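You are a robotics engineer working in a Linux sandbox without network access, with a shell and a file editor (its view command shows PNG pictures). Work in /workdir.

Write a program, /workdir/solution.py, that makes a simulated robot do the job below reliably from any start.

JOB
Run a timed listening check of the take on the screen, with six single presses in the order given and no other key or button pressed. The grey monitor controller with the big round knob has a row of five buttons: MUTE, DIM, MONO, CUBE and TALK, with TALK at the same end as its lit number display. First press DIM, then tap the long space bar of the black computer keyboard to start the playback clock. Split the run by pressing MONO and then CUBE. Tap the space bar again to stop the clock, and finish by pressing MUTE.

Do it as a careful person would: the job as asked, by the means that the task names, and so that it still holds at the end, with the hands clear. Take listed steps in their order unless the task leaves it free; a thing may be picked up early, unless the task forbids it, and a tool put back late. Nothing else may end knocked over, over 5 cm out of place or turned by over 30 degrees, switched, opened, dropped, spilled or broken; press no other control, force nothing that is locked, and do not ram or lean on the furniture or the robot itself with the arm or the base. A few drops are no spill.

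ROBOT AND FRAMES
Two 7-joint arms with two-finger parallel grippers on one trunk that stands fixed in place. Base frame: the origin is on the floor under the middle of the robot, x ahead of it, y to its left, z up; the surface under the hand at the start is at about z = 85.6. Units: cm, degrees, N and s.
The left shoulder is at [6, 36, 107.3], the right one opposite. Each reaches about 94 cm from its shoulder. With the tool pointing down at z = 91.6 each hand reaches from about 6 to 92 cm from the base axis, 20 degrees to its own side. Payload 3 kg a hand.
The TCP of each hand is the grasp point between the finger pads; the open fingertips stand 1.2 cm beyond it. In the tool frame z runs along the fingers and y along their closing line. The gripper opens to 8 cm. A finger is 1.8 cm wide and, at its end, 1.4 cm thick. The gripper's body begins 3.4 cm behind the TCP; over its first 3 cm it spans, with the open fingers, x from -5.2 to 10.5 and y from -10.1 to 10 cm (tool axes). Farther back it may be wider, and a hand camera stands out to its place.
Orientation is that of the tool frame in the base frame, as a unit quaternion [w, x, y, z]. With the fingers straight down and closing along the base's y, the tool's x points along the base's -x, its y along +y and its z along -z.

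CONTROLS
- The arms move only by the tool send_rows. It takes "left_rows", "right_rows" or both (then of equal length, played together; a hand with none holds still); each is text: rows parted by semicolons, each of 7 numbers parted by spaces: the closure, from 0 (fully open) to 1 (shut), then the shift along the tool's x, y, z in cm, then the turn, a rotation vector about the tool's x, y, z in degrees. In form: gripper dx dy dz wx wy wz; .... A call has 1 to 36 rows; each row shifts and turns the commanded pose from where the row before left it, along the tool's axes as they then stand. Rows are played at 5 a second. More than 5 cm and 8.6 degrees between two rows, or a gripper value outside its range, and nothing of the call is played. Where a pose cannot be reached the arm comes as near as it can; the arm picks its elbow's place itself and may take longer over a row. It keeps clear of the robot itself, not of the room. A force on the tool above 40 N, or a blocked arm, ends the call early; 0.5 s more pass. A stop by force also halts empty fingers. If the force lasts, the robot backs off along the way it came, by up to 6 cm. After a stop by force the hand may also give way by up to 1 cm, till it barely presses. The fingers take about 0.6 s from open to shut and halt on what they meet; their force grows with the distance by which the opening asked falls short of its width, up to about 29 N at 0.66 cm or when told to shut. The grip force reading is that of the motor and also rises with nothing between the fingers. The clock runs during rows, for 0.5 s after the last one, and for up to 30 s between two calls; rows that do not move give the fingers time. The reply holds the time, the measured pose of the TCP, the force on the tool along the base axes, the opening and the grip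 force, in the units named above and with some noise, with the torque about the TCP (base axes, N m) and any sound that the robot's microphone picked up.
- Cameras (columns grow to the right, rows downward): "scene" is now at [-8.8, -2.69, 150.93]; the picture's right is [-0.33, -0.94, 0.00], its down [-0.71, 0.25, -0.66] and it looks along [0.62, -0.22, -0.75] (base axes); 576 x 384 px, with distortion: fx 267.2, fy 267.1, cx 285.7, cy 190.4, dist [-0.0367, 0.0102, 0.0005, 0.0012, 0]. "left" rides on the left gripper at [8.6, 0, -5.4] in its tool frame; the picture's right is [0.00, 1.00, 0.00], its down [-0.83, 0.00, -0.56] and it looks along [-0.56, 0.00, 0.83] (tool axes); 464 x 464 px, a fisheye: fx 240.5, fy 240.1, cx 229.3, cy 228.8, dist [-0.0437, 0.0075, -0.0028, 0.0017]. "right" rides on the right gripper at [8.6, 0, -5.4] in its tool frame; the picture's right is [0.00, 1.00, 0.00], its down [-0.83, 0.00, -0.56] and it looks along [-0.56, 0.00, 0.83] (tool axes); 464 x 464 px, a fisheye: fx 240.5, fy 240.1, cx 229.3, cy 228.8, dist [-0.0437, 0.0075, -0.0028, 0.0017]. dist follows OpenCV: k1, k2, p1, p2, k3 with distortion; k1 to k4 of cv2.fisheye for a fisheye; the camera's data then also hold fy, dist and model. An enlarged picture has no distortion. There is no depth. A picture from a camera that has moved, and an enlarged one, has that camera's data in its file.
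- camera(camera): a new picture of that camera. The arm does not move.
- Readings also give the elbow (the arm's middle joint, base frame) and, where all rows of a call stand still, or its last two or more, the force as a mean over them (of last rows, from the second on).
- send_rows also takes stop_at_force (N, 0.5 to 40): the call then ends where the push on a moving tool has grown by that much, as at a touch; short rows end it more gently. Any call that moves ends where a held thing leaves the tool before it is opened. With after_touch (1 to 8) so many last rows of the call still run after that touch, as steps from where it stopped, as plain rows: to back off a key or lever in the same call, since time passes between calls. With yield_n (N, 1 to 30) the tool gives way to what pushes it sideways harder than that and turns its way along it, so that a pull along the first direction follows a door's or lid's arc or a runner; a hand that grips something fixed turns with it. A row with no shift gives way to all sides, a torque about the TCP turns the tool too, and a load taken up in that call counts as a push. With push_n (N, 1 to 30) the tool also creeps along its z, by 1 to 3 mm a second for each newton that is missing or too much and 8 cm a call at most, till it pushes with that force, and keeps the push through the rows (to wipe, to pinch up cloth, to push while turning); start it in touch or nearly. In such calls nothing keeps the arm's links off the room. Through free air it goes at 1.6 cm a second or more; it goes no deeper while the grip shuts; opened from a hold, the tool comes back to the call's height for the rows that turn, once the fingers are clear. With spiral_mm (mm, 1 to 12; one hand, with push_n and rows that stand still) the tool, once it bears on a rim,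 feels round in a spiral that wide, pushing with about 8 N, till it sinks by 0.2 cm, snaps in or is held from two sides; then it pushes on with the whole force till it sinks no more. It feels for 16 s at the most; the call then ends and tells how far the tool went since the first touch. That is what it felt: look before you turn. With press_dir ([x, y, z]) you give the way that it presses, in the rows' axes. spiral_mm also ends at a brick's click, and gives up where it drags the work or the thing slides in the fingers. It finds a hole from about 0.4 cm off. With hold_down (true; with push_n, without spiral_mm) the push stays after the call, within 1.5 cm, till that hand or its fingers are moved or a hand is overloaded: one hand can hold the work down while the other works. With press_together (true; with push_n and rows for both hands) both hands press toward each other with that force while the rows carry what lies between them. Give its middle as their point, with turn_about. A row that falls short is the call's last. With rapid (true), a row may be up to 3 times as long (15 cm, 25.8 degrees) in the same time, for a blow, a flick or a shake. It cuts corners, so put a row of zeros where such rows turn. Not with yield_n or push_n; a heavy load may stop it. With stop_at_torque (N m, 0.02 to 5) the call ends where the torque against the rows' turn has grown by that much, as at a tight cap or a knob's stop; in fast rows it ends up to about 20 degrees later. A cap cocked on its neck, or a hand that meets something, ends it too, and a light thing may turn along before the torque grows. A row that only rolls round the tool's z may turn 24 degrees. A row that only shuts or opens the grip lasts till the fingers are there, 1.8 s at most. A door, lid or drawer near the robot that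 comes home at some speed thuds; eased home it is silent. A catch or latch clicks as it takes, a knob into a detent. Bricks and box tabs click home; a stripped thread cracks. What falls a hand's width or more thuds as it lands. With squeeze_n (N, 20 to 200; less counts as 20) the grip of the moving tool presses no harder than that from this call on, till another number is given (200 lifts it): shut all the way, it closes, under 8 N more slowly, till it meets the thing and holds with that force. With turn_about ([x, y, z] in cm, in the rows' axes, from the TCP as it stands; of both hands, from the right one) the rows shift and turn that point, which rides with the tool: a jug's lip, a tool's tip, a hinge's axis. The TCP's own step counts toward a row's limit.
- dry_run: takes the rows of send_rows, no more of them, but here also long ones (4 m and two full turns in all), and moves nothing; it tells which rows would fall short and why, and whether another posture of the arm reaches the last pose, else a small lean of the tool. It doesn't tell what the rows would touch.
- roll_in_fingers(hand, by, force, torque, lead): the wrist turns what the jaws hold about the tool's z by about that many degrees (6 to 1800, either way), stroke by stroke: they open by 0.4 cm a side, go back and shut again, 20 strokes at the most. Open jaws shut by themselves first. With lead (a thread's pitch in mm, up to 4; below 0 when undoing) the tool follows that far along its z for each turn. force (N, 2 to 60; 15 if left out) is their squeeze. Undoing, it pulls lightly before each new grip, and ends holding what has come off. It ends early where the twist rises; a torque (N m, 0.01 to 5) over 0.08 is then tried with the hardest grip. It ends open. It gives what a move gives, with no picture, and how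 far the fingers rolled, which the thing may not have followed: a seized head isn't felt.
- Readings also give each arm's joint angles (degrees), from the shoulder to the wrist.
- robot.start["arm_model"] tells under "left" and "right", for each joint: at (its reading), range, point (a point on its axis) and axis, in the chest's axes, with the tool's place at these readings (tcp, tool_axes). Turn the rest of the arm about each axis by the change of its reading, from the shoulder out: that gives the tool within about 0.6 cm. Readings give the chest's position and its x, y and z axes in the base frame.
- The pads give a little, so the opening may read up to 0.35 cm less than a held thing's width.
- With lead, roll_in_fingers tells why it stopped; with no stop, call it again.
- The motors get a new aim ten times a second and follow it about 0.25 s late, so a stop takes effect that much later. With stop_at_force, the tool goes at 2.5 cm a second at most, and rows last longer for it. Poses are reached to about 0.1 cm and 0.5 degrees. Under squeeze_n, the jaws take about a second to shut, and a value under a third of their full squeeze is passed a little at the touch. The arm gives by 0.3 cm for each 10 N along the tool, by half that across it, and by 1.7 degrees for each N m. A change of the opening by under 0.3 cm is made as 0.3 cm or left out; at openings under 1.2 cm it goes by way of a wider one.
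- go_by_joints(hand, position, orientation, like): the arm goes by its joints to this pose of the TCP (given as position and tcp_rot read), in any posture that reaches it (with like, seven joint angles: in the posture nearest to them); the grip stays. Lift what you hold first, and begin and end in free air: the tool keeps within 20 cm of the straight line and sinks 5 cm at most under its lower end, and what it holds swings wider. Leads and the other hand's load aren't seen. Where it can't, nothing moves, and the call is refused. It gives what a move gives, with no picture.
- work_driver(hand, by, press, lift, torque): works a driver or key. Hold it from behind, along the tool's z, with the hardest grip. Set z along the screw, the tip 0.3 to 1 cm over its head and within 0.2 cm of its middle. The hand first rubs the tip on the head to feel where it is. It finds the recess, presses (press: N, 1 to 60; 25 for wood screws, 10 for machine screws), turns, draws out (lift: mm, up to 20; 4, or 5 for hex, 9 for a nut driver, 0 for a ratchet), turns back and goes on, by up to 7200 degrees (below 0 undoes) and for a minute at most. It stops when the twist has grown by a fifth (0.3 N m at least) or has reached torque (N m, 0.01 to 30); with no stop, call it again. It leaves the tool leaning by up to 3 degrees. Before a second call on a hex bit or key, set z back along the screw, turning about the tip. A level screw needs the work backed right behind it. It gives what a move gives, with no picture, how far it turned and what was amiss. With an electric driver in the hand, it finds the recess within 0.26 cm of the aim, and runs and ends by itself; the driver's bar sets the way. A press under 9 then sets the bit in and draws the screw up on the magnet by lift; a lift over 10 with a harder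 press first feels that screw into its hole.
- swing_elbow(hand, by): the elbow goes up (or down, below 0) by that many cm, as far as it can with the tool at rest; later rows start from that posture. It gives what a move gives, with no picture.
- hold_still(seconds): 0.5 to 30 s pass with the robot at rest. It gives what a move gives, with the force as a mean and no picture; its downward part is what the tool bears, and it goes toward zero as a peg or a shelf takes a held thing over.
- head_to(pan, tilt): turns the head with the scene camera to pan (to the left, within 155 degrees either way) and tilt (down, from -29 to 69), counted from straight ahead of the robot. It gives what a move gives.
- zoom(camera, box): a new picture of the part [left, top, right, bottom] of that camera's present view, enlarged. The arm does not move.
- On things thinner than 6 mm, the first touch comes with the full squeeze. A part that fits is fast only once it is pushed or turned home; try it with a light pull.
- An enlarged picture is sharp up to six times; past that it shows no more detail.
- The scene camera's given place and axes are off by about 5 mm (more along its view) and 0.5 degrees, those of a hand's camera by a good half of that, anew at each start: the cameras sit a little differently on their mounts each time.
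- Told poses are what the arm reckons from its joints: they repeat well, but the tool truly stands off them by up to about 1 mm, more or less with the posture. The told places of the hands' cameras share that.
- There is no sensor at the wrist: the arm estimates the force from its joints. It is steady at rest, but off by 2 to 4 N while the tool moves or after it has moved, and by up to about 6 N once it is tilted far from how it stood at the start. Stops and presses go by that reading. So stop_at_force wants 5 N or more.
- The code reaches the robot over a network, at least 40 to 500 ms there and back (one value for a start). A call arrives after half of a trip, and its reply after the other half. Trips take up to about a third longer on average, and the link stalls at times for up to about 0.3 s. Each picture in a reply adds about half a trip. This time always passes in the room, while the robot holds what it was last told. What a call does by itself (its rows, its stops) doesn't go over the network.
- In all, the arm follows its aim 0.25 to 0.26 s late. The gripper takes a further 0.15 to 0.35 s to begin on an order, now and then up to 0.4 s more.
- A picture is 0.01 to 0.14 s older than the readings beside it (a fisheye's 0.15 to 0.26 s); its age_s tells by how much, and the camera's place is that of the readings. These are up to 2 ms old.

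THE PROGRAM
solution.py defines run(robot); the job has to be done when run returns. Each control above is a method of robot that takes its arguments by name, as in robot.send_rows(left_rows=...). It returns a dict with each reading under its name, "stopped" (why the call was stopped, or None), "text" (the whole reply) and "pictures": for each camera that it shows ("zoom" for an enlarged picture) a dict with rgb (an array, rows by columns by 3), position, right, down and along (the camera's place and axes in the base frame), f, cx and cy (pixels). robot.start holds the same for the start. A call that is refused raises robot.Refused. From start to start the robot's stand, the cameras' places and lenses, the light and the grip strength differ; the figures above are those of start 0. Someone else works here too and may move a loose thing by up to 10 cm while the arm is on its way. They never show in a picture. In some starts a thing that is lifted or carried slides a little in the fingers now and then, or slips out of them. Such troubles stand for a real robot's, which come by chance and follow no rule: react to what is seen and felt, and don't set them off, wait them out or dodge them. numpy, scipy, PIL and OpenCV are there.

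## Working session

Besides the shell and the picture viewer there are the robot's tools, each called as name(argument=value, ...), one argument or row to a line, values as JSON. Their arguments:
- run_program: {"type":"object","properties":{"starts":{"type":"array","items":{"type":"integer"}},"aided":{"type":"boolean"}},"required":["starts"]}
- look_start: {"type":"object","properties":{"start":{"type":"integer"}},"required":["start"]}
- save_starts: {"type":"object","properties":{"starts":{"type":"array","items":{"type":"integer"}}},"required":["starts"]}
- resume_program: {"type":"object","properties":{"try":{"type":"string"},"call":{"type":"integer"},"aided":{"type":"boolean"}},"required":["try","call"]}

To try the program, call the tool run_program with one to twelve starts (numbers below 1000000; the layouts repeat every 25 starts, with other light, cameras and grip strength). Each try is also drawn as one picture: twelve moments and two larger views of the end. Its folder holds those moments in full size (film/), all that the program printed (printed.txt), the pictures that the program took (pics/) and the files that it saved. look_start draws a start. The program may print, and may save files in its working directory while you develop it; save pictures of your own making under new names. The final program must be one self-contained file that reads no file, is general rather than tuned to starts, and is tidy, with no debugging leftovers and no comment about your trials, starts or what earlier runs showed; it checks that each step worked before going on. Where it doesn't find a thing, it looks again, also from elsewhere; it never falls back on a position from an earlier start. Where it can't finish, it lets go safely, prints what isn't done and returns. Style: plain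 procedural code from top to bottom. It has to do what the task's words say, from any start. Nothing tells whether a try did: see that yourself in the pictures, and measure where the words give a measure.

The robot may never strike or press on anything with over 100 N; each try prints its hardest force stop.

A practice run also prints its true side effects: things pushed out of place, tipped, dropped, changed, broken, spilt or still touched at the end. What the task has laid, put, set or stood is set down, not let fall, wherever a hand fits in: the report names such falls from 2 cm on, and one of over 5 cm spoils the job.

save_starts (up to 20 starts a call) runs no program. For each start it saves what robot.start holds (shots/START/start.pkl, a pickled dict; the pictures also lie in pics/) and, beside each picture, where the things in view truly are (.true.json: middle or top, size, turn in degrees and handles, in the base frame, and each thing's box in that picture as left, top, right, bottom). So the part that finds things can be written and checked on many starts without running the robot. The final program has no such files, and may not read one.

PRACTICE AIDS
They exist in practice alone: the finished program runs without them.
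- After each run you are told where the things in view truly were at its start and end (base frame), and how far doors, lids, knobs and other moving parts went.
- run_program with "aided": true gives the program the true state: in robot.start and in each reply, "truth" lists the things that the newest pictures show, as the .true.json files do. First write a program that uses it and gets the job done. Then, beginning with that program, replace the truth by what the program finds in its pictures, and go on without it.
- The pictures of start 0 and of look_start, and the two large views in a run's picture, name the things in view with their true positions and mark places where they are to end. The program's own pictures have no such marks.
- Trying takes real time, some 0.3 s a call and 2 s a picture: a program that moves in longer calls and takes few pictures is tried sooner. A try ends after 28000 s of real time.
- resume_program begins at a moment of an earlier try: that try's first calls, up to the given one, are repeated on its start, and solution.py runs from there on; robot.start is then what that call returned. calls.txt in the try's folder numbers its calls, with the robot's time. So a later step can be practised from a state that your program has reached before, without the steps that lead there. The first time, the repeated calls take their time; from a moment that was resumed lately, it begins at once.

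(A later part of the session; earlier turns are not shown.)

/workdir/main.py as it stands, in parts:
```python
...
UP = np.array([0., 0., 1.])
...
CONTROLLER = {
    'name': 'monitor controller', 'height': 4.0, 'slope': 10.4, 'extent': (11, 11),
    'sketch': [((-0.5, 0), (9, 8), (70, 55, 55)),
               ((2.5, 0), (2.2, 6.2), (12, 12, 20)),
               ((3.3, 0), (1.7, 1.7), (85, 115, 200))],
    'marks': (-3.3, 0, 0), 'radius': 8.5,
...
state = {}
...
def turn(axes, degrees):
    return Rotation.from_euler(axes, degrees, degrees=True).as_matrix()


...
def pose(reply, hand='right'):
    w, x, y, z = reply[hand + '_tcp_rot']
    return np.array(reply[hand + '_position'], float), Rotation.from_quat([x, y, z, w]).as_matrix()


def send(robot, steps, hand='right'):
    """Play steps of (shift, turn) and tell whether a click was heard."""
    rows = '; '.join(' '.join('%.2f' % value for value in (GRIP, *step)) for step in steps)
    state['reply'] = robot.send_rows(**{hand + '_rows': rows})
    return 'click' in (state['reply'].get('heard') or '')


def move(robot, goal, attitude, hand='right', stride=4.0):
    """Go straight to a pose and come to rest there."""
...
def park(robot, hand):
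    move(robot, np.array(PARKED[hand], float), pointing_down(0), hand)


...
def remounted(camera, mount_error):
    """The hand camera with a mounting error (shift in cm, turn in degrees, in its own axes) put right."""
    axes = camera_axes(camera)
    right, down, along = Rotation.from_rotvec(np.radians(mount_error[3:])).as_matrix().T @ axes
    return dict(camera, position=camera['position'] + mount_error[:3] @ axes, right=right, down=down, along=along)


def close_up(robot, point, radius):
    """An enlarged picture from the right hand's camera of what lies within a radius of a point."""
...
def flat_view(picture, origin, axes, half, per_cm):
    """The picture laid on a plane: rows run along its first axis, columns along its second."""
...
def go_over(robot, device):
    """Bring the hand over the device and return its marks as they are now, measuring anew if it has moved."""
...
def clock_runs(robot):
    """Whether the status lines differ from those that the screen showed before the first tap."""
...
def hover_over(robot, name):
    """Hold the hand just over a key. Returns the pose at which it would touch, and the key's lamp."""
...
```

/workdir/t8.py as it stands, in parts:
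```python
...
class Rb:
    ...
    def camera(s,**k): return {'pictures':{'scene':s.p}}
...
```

```bash
cd /workdir && cat > dev_silent.py <<'EOF'

import pickle
def halo(robot, lamp):
    picture = remounted(close_up(robot, lamp, 0.6), state['mount_error'])
    view = flat_view(picture, lamp, np.eye(3), (0.7, 0.7), 100)
    red, green = view[..., 0], cv2.GaussianBlur(view[..., 1], (0, 0), 1.5)
    middle = np.unravel_index(cv2.GaussianBlur(green[45:-45, 45:-45], (0, 0), 6).argmax(), green[45:-45, 45:-45].shape)
    middle = tuple(np.add(middle, 45))
    _, blobs = cv2.connectedComponents((green > 0.6 * np.median(green) + 0.4 * green[middle]).astype(np.uint8))
    distance = cv2.distanceTransform((blobs != blobs[middle]).astype(np.uint8), cv2.DIST_L2, 3)
    near, far = red[(distance > 2) & (distance < 6)], red[(distance > 15) & (distance < 22)]
    return float(np.median(near) / np.median(far))

def run(robot):
    state.clear()
    state.update(reply=robot.start, mount_error=np.zeros(6))
    park(robot, 'left')
    rng = np.random.default_rng(int(robot.start['left_position'][0] * 100))
    data = []
    for name in ['DIM', 'MONO', 'CUBE', 'MUTE']:
        touch, attitude, lamp = hover_over(robot, name)
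        now = lambda: [t['now'] for t in state['reply']['truth'] if t['name'] == name.lower() + ' button'][0]
        zero = None
        for rep in range(60):
            off = rng.uniform(-1, 1, 3) * [.12, .15, .05]
            R = attitude @ turn('x', rng.uniform(-1, 1))
            tr = []
            click = move(robot, touch + off + (0.3 if zero is None else 0.2 - zero) * UP, R, stride=0.6)
            for k in range(9):
                p, Q = pose(state['reply'])
                depth = float(touch[2] + (attitude @ (0, -2.78, 1.2))[2] - (p + Q @ (0, -2.78, 1.2))[2] + 0.18 * (p[0] - touch[0]))
                h = halo(robot, lamp) if zero is None or click or now() > 0 or depth > zero - 0.05 else None
                tr.append((depth, now(), click, h, state['reply']['right_wrist_force'][2], state['reply']['stopped']))
                if click: break
                click = send(robot, [(0, 0, 0.1, 0, 0, 0)])
            if zero is None: zero = tr[-1][0] - tr[-1][1]
            late = send(robot, [(0, 0, -1.25, 0, 0, 0)])
            data.append((name, tr, late, halo(robot, lamp)))
        pickle.dump(data, open('big.pkl', 'wb'))
    send(robot, [(0, 0, -3, 0, 0, 0)] * 5)
EOF
cat main.py dev_silent.py > solution.py && python -c "import solution"
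```

```text
(no output)
```

run_program(
  starts=[3,4,5],
  aided=true,
)

```text
start 3: the program ran to its end; ended at 1696 s after 2492 calls; force stops 0; side effects: none; picture: runs/029_start3/film.png
truly, at the start (base frame, cm): dim button middle [36.7, 6.3, 89.4], slid to -0.0 (shut 0.0, open 0.2); Space key middle [53.7, -24.0, 87.3], slid to -0.0 (shut 0.0, open 0.3); mono button middle [36.7, 3.9, 89.4], slid to -0.0 (shut 0.0, open 0.2); cube button middle [36.7, 1.5, 89.4], slid to -0.0 (shut 0.0, open 0.2); mute button middle [36.7, 8.7, 89.4], slid to -0.0 (shut 0.0, open 0.2); power sequencer rack button middle [75.2, 24.8, 108.8], slid to -0.0 (shut 0.0, open 0.2); power sequencer desk button middle [75.2, 26.9, 108.8], slid to -0.0 (shut 0.0, open 0.2); power sequencer valve button middle [75.2, 22.7, 108.8], slid to -0.0 (shut 0.0, open 0.2); power sequencer main button middle [75.2, 29.0, 108.8], slid to -0.0 (shut 0.0, open 0.2); audio interface pad button middle [75.2, 27.9, 105.7], slid to -0.0 (shut 0.0, open 0.2); power sequencer amp button middle [75.2, 20.6, 108.8], slid to -0.0 (shut 0.0, open 0.2); audio interface tone button middle [75.2, 29.6, 105.7], slid to -0.0 (shut 0.0, open 0.2); audio interface meter button middle [75.2, 27.9, 103.8], slid to -0.0 (shut 0.0, open 0.2); audio interface link button middle [75.2, 29.6, 103.8], slid to -0.0 (shut 0.0, open 0.2); audio interface gain knob middle [74.5, 32.4, 105.0], turned to 0.0 degrees (shut -135.0, open 135.0); upper preamp trim knob middle [74.5, 29.0, 100.3], turned to 0.0 degrees (shut -135.0, open 135.0)
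truly, at the end (base frame, cm): dim button middle [36.7, 6.3, 89.4], slid to -0.0 (shut 0.0, open 0.2); Space key middle [53.7, -24.0, 87.3], slid to -0.0 (shut 0.0, open 0.3); mono button middle [36.7, 3.9, 89.4], slid to -0.0 (shut 0.0, open 0.2); cube button middle [36.7, 1.5, 89.4], slid to -0.0 (shut 0.0, open 0.2); mute button middle [36.7, 8.7, 89.4], slid to -0.0 (shut 0.0, open 0.2); main volume knob middle [42.8, 4.3, 91.2], turned to -68.0 degrees (shut -135.0, open 135.0); talk button middle [36.7, -0.9, 89.4], slid to -0.0 (shut 0.0, open 0.2); monitor controller middle [42.1, 3.9, 88.5], turned -90.0 degrees; pick tin middle [42.5, 19.5, 86.7], turned -90.0 degrees; guitar pick middle [39.0, 46.7, 85.7], turned 10.0 degrees; front valve middle [60.5, 44.3, 94.7], turned -90.0 degrees; spare valve middle [51.3, 32.7, 91.7], turned -86.0 degrees; valve stand middle [51.5, 30.0, 87.0], turned -86.0 degrees; Ctrl key middle [53.4, -12.3, 87.3], slid to -0.0 (shut 0.0, open 0.3); Fn key middle [53.4, -14.6, 87.3], slid to -0.0 (shut 0.0, open 0.3); Shift key middle [55.3, -13.1, 87.3], slid to -0.0 (shut 0.0, open 0.3)
truly, parts that move: dim button slides from 0 (shut) to 2 (open) mm: -0 at the start, -0 to 2 on the way, -0 at the end; Space key slides from 0 (shut) to 3 (open) mm: -0 at the start, -0 to -0 on the way, -0 at the end; mono button slides from 0 (shut) to 2 (open) mm: -0 at the start, -0 to 1.7 on the way, -0 at the end; cube button slides from 0 (shut) to 2 (open) mm: -0 at the start, -0 to 1.7 on the way, -0 at the end; mute button slides from 0 (shut) to 2 (open) mm: -0 at the start, -0 to 2 on the way, -0 at the end; power sequencer rack button slides from 0 (shut) to 2 (open) mm: -0 at the start, -0 to -0 on the way, -0 at the end; power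 sequencer desk button slides from 0 (shut) to 2 (open) mm: -0 at the start, -0 to -0 on the way, -0 at the end; power sequencer valve button slides from 0 (shut) to 2 (open) mm: -0 at the start, -0 to -0 on the way, -0 at the end

start 4: the program ran to its end; ended at 1549 s after 2454 calls; force stops 0; side effects: none; picture: runs/029_start4/film.png
truly, at the start (base frame, cm): dim button middle [41.7, 11.3, 89.4], slid to -0.0 (shut 0.0, open 0.2); Space key middle [58.7, -19.0, 87.3], slid to -0.0 (shut 0.0, open 0.3); mono button middle [41.7, 8.9, 89.4], slid to -0.0 (shut 0.0, open 0.2); cube button middle [41.7, 6.5, 89.4], slid to -0.0 (shut 0.0, open 0.2); mute button middle [41.7, 13.7, 89.4], slid to -0.0 (shut 0.0, open 0.2); spare valve middle [56.3, 37.7, 91.7], turned -86.0 degrees; valve stand middle [56.5, 35.0, 87.0], turned -86.0 degrees; power sequencer desk button middle [80.2, 31.9, 108.8], slid to -0.0 (shut 0.0, open 0.2); power sequencer rack button middle [80.2, 29.8, 108.8], slid to -0.0 (shut 0.0, open 0.2); power sequencer main button middle [80.2, 34.0, 108.8], slid to -0.0 (shut 0.0, open 0.2); power sequencer valve button middle [80.2, 27.7, 108.8], slid to -0.0 (shut 0.0, open 0.2); audio interface pad button middle [80.2, 32.9, 105.7], slid to -0.0 (shut 0.0, open 0.2); power sequencer amp button middle [80.2, 25.6, 108.8], slid to -0.0 (shut 0.0, open 0.2); audio interface tone button middle [80.2, 34.6, 105.7], slid to -0.0 (shut 0.0, open 0.2); audio interface gain knob middle [79.5, 37.4, 105.0], turned to 0.0 degrees (shut -135.0, open 135.0); audio interface meter button middle [80.2, 32.9, 103.8], slid to -0.0 (shut 0.0, open 0.2)
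truly, at the end (base frame, cm): dim button middle [41.7, 11.3, 89.4], slid to -0.0 (shut 0.0, open 0.2); Space key middle [58.7, -19.0, 87.3], slid to -0.0 (shut 0.0, open 0.3); mono button middle [41.7, 8.9, 89.4], slid to -0.0 (shut 0.0, open 0.2); cube button middle [41.7, 6.5, 89.4], slid to -0.0 (shut 0.0, open 0.2); mute button middle [41.7, 13.7, 89.4], slid to -0.0 (shut 0.0, open 0.2); main volume knob middle [47.8, 9.3, 91.2], turned to -68.0 degrees (shut -135.0, open 135.0); talk button middle [41.7, 4.1, 89.4], slid to -0.0 (shut 0.0, open 0.2); monitor controller middle [47.1, 8.9, 88.5], turned -90.0 degrees; pick tin middle [47.5, 24.5, 86.7], turned -90.0 degrees; guitar pick middle [44.0, 51.7, 85.7], turned 10.0 degrees; spare valve middle [56.3, 37.7, 91.7], turned -86.0 degrees; valve stand middle [56.5, 35.0, 87.0], turned -86.0 degrees; Ctrl key middle [58.4, -7.3, 87.3], slid to -0.0 (shut 0.0, open 0.3); front valve middle [65.5, 49.3, 94.7], turned -90.0 degrees; Fn key middle [58.4, -9.6, 87.3], slid to -0.0 (shut 0.0, open 0.3); Shift key middle [60.3, -8.1, 87.3], slid to -0.0 (shut 0.0, open 0.3)
truly, parts that move: dim button slides from 0 (shut) to 2 (open) mm: -0 at the start, -0 to 2 on the way, -0 at the end; Space key slides from 0 (shut) to 3 (open) mm: -0 at the start, -0 to -0 on the way, -0 at the end; mono button slides from 0 (shut) to 2 (open) mm: -0 at the start, -0 to 2 on the way, -0 at the end; cube button slides from 0 (shut) to 2 (open) mm: -0 at the start, -0 to 2 on the way, -0 at the end; mute button slides from 0 (shut) to 2 (open) mm: -0 at the start, -0 to 2 on the way, -0 at the end; power sequencer desk button slides from 0 (shut) to 2 (open) mm: -0 at the start, -0 to -0 on the way, -0 at the end; power sequencer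 rack button slides from 0 (shut) to 2 (open) mm: -0 at the start, -0 to -0 on the way, -0 at the end; power sequencer main button slides from 0 (shut) to 2 (open) mm: -0 at the start, -0 to -0 on the way, -0 at the end

start 5: the program ran to its end; ended at 1835 s after 2477 calls; force stops 0; side effects: none; picture: runs/029_start5/film.png
truly, at the start (base frame, cm): dim button middle [36.7, 11.3, 89.4], slid to -0.0 (shut 0.0, open 0.2); Space key middle [53.7, -19.0, 87.3], slid to -0.0 (shut 0.0, open 0.3); mono button middle [36.7, 8.9, 89.4], slid to -0.0 (shut 0.0, open 0.2); cube button middle [36.7, 6.5, 89.4], slid to -0.0 (shut 0.0, open 0.2); mute button middle [36.7, 13.7, 89.4], slid to -0.0 (shut 0.0, open 0.2); upper equaliser low knob middle [74.5, -22.7, 109.4], turned to 0.0 degrees (shut -135.0, open 135.0); upper equaliser mid knob middle [74.5, -26.7, 109.4], turned to 0.0 degrees (shut -135.0, open 135.0); upper equaliser gain knob middle [74.5, -18.7, 109.5], turned to -68.0 degrees (shut -135.0, open 135.0); lower equaliser low knob middle [74.5, -22.7, 105.1], turned to 68.0 degrees (shut -135.0, open 135.0); lower equaliser mid knob middle [74.5, -26.7, 105.1], turned to 0.0 degrees (shut -135.0, open 135.0); lower equaliser gain knob middle [74.5, -18.7, 105.1], turned to 0.0 degrees (shut -135.0, open 135.0); upper equaliser high knob middle [74.5, -30.7, 109.4], turned to 0.0 degrees (shut -135.0, open 135.0); lower equaliser high knob middle [74.5, -30.7, 105.2], turned to -68.0 degrees (shut -135.0, open 135.0); upper equaliser phase button middle [75.2, -15.2, 108.8], slid to -0.0 (shut 0.0, open 0.2); compressor link button middle [75.2, -23.8, 100.6], slid to -0.0 (shut 0.0, open 0.2); left compressor output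 knob middle [74.5, -19.8, 100.6], turned to 40.0 degrees (shut -135.0, open 135.0)
truly, at the end (base frame, cm): dim button middle [36.7, 11.3, 89.4], slid to -0.0 (shut 0.0, open 0.2); Space key middle [53.7, -19.0, 87.3], slid to -0.0 (shut 0.0, open 0.3); mono button middle [36.7, 8.9, 89.4], slid to -0.0 (shut 0.0, open 0.2); cube button middle [36.7, 6.5, 89.4], slid to -0.0 (shut 0.0, open 0.2); mute button middle [36.7, 13.7, 89.4], slid to -0.0 (shut 0.0, open 0.2); main volume knob middle [42.8, 9.3, 91.2], turned to -68.0 degrees (shut -135.0, open 135.0); talk button middle [36.7, 4.1, 89.4], slid to -0.0 (shut 0.0, open 0.2); monitor controller middle [42.1, 8.9, 88.5], turned -90.0 degrees; pick tin middle [42.5, 24.5, 86.7], turned -90.0 degrees; spare valve middle [51.3, 37.7, 91.7], turned -86.0 degrees; guitar pick middle [39.0, 51.7, 85.7], turned 10.0 degrees; front valve middle [60.5, 49.3, 94.7], turned -90.0 degrees; valve stand middle [51.5, 35.0, 87.0], turned -86.0 degrees; Ctrl key middle [53.4, -7.3, 87.3], slid to -0.0 (shut 0.0, open 0.3); Fn key middle [53.4, -9.6, 87.3], slid to -0.0 (shut 0.0, open 0.3); Shift key middle [55.3, -8.1, 87.3], slid to -0.0 (shut 0.0, open 0.3)
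truly, parts that move: dim button slides from 0 (shut) to 2 (open) mm: -0 at the start, -0 to 2 on the way, -0 at the end; Space key slides from 0 (shut) to 3 (open) mm: -0 at the start, -0 to -0 on the way, -0 at the end; mono button slides from 0 (shut) to 2 (open) mm: -0 at the start, -0 to 1.8 on the way, -0 at the end; cube button slides from 0 (shut) to 2 (open) mm: -0 at the start, -0 to 1.8 on the way, -0 at the end; mute button slides from 0 (shut) to 2 (open) mm: -0 at the start, -0 to 2 on the way, -0 at the end; upper equaliser low knob turns from -135 (shut) to 135 (open) degrees: 0 at the start, 0 to 0 on the way, 0 at the end; upper equaliser mid knob turns from -135 (shut) to 135 (open) degrees: 0 at the start, 0 to 0 on the way, 0 at the end; upper equaliser gain knob turns from -135 (shut) to 135 (open) degrees: -68 at the start, -68 to -68 on the way, -68 at the end
```

```bash
cd /workdir && cat > an2.py <<'EOF'
import pickle,glob,sys,numpy as np
H=[];n=0
for f in sorted(glob.glob(sys.argv[1])):
    D=pickle.load(open(f,'rb')); last=None
    for name,tr,late,h in D:
        if name!=last: v=False; last=name
        s='';odd=False;n+=1
        for d,now,click,hh,fz,stop in tr:
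            t=False
            if hh is not None:
                H.append(hh); t=(hh>1.12)!=v; v=hh>1.12
            s+=' %d%s%s%s'%(round(100*now),'*'*click,'T'*t,'!'*bool(stop)); odd|=t!=click
        t=(h>1.12)!=v; v=h>1.12; H.append(h)
        if odd or t or late: print(f[9:15],name,s,'lift:', 'click'*late,'T'*t)
H=np.array(H); print(n,'presses; halo', H[H<1.12].max().round(2), H[H>1.12].min().round(2))
EOF
python an2.py 'runs/029_start*/big.pkl'
```

```text
start3 DIM  0 0 0 8T 15 20 20 20 20 lift:  
start3 MONO  0 0 0 6 14* lift:  
start3 MONO  0 0 0 0 6 14* lift:  
start3 CUBE  0 0 0 0 6 17* lift:  
start3 MUTE  0 0 0 8T 15 20 20 20 20 lift:  
start4 DIM  0 0 0 0 7T 14 20 20 20 lift:  
start4 MONO  0 0 0 0 6 17* lift:  
start4 MONO  0 0 1 6 12* lift:  
start4 MONO  0 0 0 8T 15 20 20 20 20 lift:  
start4 MONO  0 0 0 0 8T 18 20 20 20 lift:  
start4 MONO  0 0 0 8T 14 20 20 20 20 lift:  
start4 CUBE  0 0 0 6 19* lift:  
start4 CUBE  0 0 2 11* lift:  
start4 CUBE  0 0 0 0 8T 20 20 20 20 lift:  
start4 CUBE  0 0 0 5 14* lift:  
start4 MUTE  0 0 0 0 6 15* lift:  
start5 DIM  0 0 0 6 19* lift:  
start5 DIM  0 0 0 0 8T 18 20 20 20 lift:  
start5 MONO  0 0 0 4 13* lift:  
start5 MONO  0 0 0 5 12* lift:  
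start5 MONO  0 0 0 5 14* lift:  
start5 CUBE  0 0 0 0 9* lift:  
start5 CUBE  0 0 0 6 13* lift:  
start5 MUTE  0 0 0 0 8* lift:  
start5 MUTE  0 0 0 0 6 14* lift:  
start5 MUTE  0 0 0 0 8T 15 20 20 20 lift:  
start5 MUTE  0 0 0 0 0 8T 17 20 20 lift:  
720 presses; halo 1.05 1.28
```

```bash
cd /workdir && cat > dev_clock.py <<'EOF'

from PIL import Image
def run(robot):
    state.clear()
    state.update(reply=robot.start, mount_error=np.zeros(6))
    park(robot, 'left')
    go_over(robot, CONTROLLER)
    rng = np.random.default_rng(int(robot.start['left_position'][0] * 100))
    Z = lambda d: (0, 0, d, 0, 0, 0)
    touch, attitude, lamp = hover_over(robot, 'space bar')
    clock_runs(robot)
    def look():
        rgb = robot.camera(camera='scene')['pictures']['scene']['rgb']
        m = cv2.matchTemplate(rgb[..., 0], state['screen'][2], cv2.TM_CCOEFF_NORMED)
        if 'at' not in state: state['at'] = np.unravel_index(m.argmax(), m.shape)
        (y, x), (h, w) = state['at'], state['screen'][2].shape
        return m.max() < 0.72, rgb[y:y + h, x:x + w]
    was, pic = look(); out = []; first = None
    for i in range(200):
        mode = ['tap', 'edge'][i // 2 % 2]
        off = rng.uniform(-1, 1, 3) * [.12, .15, .05]
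        if mode == 'tap':
            move(robot, touch + off + 0.4 * UP, attitude, stride=1.2)
            L = 0.3 if first is None else round(first - 0.1 - 0.1 * rng.uniform(0.5, 1.5), 2)
            for k in range(12):
                if send(robot, [Z(L), Z(-L)]) or state['reply']['stopped']: break
                L += 0.1
            first = first or L
        else:
            move(robot, touch + off + 0.8 * UP, attitude @ turn('x', -8), stride=1.2)
            send(robot, [Z(.2)] * 4 + [Z(0), Z(-.8)])
        heard = state['reply'].get('heard')
        send(robot, [Z(0)] * 20)
        on, new = look()
        if on == was:
            print(i, mode, heard, 'playing' if on else 'stopped', state['reply']['time_s'] - t0)
            if on: out.append(np.hstack([pic, new]))
        was, pic, t0 = on, new, state['reply']['time_s']
    if out: Image.fromarray(np.vstack(out)).resize((out[0].shape[1] * 2, out[0].shape[0] * 2 * len(out))).save('odd.png')
    send(robot, [(0, 0, -3, 0, 0, 0)] * 5)
EOF
sed -i 's/^    was, pic = look(); out = \[\]; first = None/    was, pic = look(); out = []; first = None; t0 = 0/' dev_clock.py
cat main.py dev_clock.py > solution.py && python -c "import solution"
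```

```text
(no output)
```

run_program(
  starts=[3],
  aided=true,
)

```text
start 3: the program ran to its end; ended at 1781 s after 1051 calls; force stops 0; side effects: none; picture: runs/030_start3/film.png
truly, at the start (base frame, cm): dim button middle [36.7, 6.3, 89.4], slid to -0.0 (shut 0.0, open 0.2); Space key middle [53.7, -24.0, 87.3], slid to -0.0 (shut 0.0, open 0.3); mono button middle [36.7, 3.9, 89.4], slid to -0.0 (shut 0.0, open 0.2); cube button middle [36.7, 1.5, 89.4], slid to -0.0 (shut 0.0, open 0.2); mute button middle [36.7, 8.7, 89.4], slid to -0.0 (shut 0.0, open 0.2); power sequencer rack button middle [75.2, 24.8, 108.8], slid to -0.0 (shut 0.0, open 0.2); power sequencer desk button middle [75.2, 26.9, 108.8], slid to -0.0 (shut 0.0, open 0.2); power sequencer valve button middle [75.2, 22.7, 108.8], slid to -0.0 (shut 0.0, open 0.2); power sequencer main button middle [75.2, 29.0, 108.8], slid to -0.0 (shut 0.0, open 0.2); audio interface pad button middle [75.2, 27.9, 105.7], slid to -0.0 (shut 0.0, open 0.2); power sequencer amp button middle [75.2, 20.6, 108.8], slid to -0.0 (shut 0.0, open 0.2); audio interface tone button middle [75.2, 29.6, 105.7], slid to -0.0 (shut 0.0, open 0.2); audio interface meter button middle [75.2, 27.9, 103.8], slid to -0.0 (shut 0.0, open 0.2); audio interface link button middle [75.2, 29.6, 103.8], slid to -0.0 (shut 0.0, open 0.2); audio interface gain knob middle [74.5, 32.4, 105.0], turned to 0.0 degrees (shut -135.0, open 135.0); upper preamp trim knob middle [74.5, 29.0, 100.3], turned to 0.0 degrees (shut -135.0, open 135.0)
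truly, at the end (base frame, cm): dim button middle [36.7, 6.3, 89.4], slid to -0.0 (shut 0.0, open 0.2); Space key middle [53.7, -24.0, 87.3], slid to -0.0 (shut 0.0, open 0.3); mono button middle [36.7, 3.9, 89.4], slid to -0.0 (shut 0.0, open 0.2); cube button middle [36.7, 1.5, 89.4], slid to -0.0 (shut 0.0, open 0.2); mute button middle [36.7, 8.7, 89.4], slid to -0.0 (shut 0.0, open 0.2); N key middle [55.6, -25.6, 87.3], slid to -0.0 (shut 0.0, open 0.3); M key middle [55.6, -27.5, 87.3], slid to -0.0 (shut 0.0, open 0.3); B key middle [55.6, -23.7, 87.3], slid to -0.0 (shut 0.0, open 0.3); comma key middle [55.7, -29.4, 87.3], slid to -0.0 (shut 0.0, open 0.3); J key middle [57.5, -26.5, 87.3], slid to -0.0 (shut 0.0, open 0.3); H key middle [57.5, -24.6, 87.3], slid to -0.0 (shut 0.0, open 0.3); V key middle [55.5, -21.8, 87.3], slid to -0.0 (shut 0.0, open 0.3); K key middle [57.6, -28.4, 87.3], slid to -0.0 (shut 0.0, open 0.3); right Alt key middle [53.9, -31.1, 87.3], slid to -0.0 (shut 0.0, open 0.3); G key middle [57.4, -22.7, 87.3], slid to -0.0 (shut 0.0, open 0.3); dot key middle [55.7, -31.2, 87.3], slid to -0.0 (shut 0.0, open 0.3)
truly, parts that move: dim button slides from 0 (shut) to 2 (open) mm: -0 at the start, -0 to -0 on the way, -0 at the end; Space key slides from 0 (shut) to 3 (open) mm: -0 at the start, -0 to -0 on the way, -0 at the end; mono button slides from 0 (shut) to 2 (open) mm: -0 at the start, -0 to -0 on the way, -0 at the end; cube button slides from 0 (shut) to 2 (open) mm: -0 at the start, -0 to -0 on the way, -0 at the end; mute button slides from 0 (shut) to 2 (open) mm: -0 at the start, -0 to -0 on the way, -0 at the end; power sequencer rack button slides from 0 (shut) to 2 (open) mm: -0 at the start, -0 to -0 on the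 way, -0 at the end; power sequencer desk button slides from 0 (shut) to 2 (open) mm: -0 at the start, -0 to -0 on the way, -0 at the end; power sequencer valve button slides from 0 (shut) to 2 (open) mm: -0 at the start, -0 to -0 on the way, -0 at the end
0 tap click stopped 53.9
11 edge click stopped 7.800000000000011
12 tap click stopped 8.299999999999983
15 edge click stopped 7.899999999999977
19 edge click playing 7.800000000000011
22 edge click playing 8.099999999999994
31 edge click playing 7.900000000000034
33 tap click stopped 9.200000000000045
35 edge click playing 7.800000000000011
39 edge click stopped 7.800000000000011
40 tap click stopped 9.399999999999977
43 edge click stopped 7.899999999999977
50 edge click stopped 7.7999999999999545
55 edge click stopped 7.899999999999977
59 edge click playing 7.899999999999977
67 edge click stopped 7.899999999999977
68 tap click stopped 10.399999999999977
75 edge click stopped 7.7999999999999545
78 edge click stopped 8.0
79 edge click stopped 7.899999999999977
82 edge click stopped 8.0
86 edge click playing 8.0
87 edge click playing 7.900000000000091
90 edge click playing 8.0
98 edge click stopped 8.099999999999909
99 edge click stopped 7.900000000000091
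102 edge click stopped 8.0
103 edge click stopped 7.899999999999977
106 edge click stopped 8.100000000000023
107 edge click stopped 7.7999999999999545
109 tap click playing 9.299999999999955
110 edge click playing 8.100000000000023
118 edge click stopped 8.299999999999955
126 edge click playing 8.0
127 edge click playing 7.900000000000091
129 tap click stopped 8.199999999999818
130 edge click stopped 7.800000000000182
138 edge click playing 8.0
142 edge click stopped 7.899999999999864
143 edge click stopped 7.800000000000182
146 edge click stopped 8.0
150 edge click playing 8.099999999999909
151 edge click playing 7.800000000000182
154 edge click playing 8.0
155 edge click playing 7.7999999999999545
164 tap click playing 8.100000000000136
167 edge click playing 7.899999999999864
171 edge click stopped 7.899999999999864
174 edge click stopped 8.099999999999909
178 edge click playing 8.100000000000136
183 edge click playing 7.7999999999999545
189 tap click stopped 8.099999999999909
190 edge click stopped 8.0
192 tap click playing 9.200000000000045
198 edge click stopped 8.100000000000136
```

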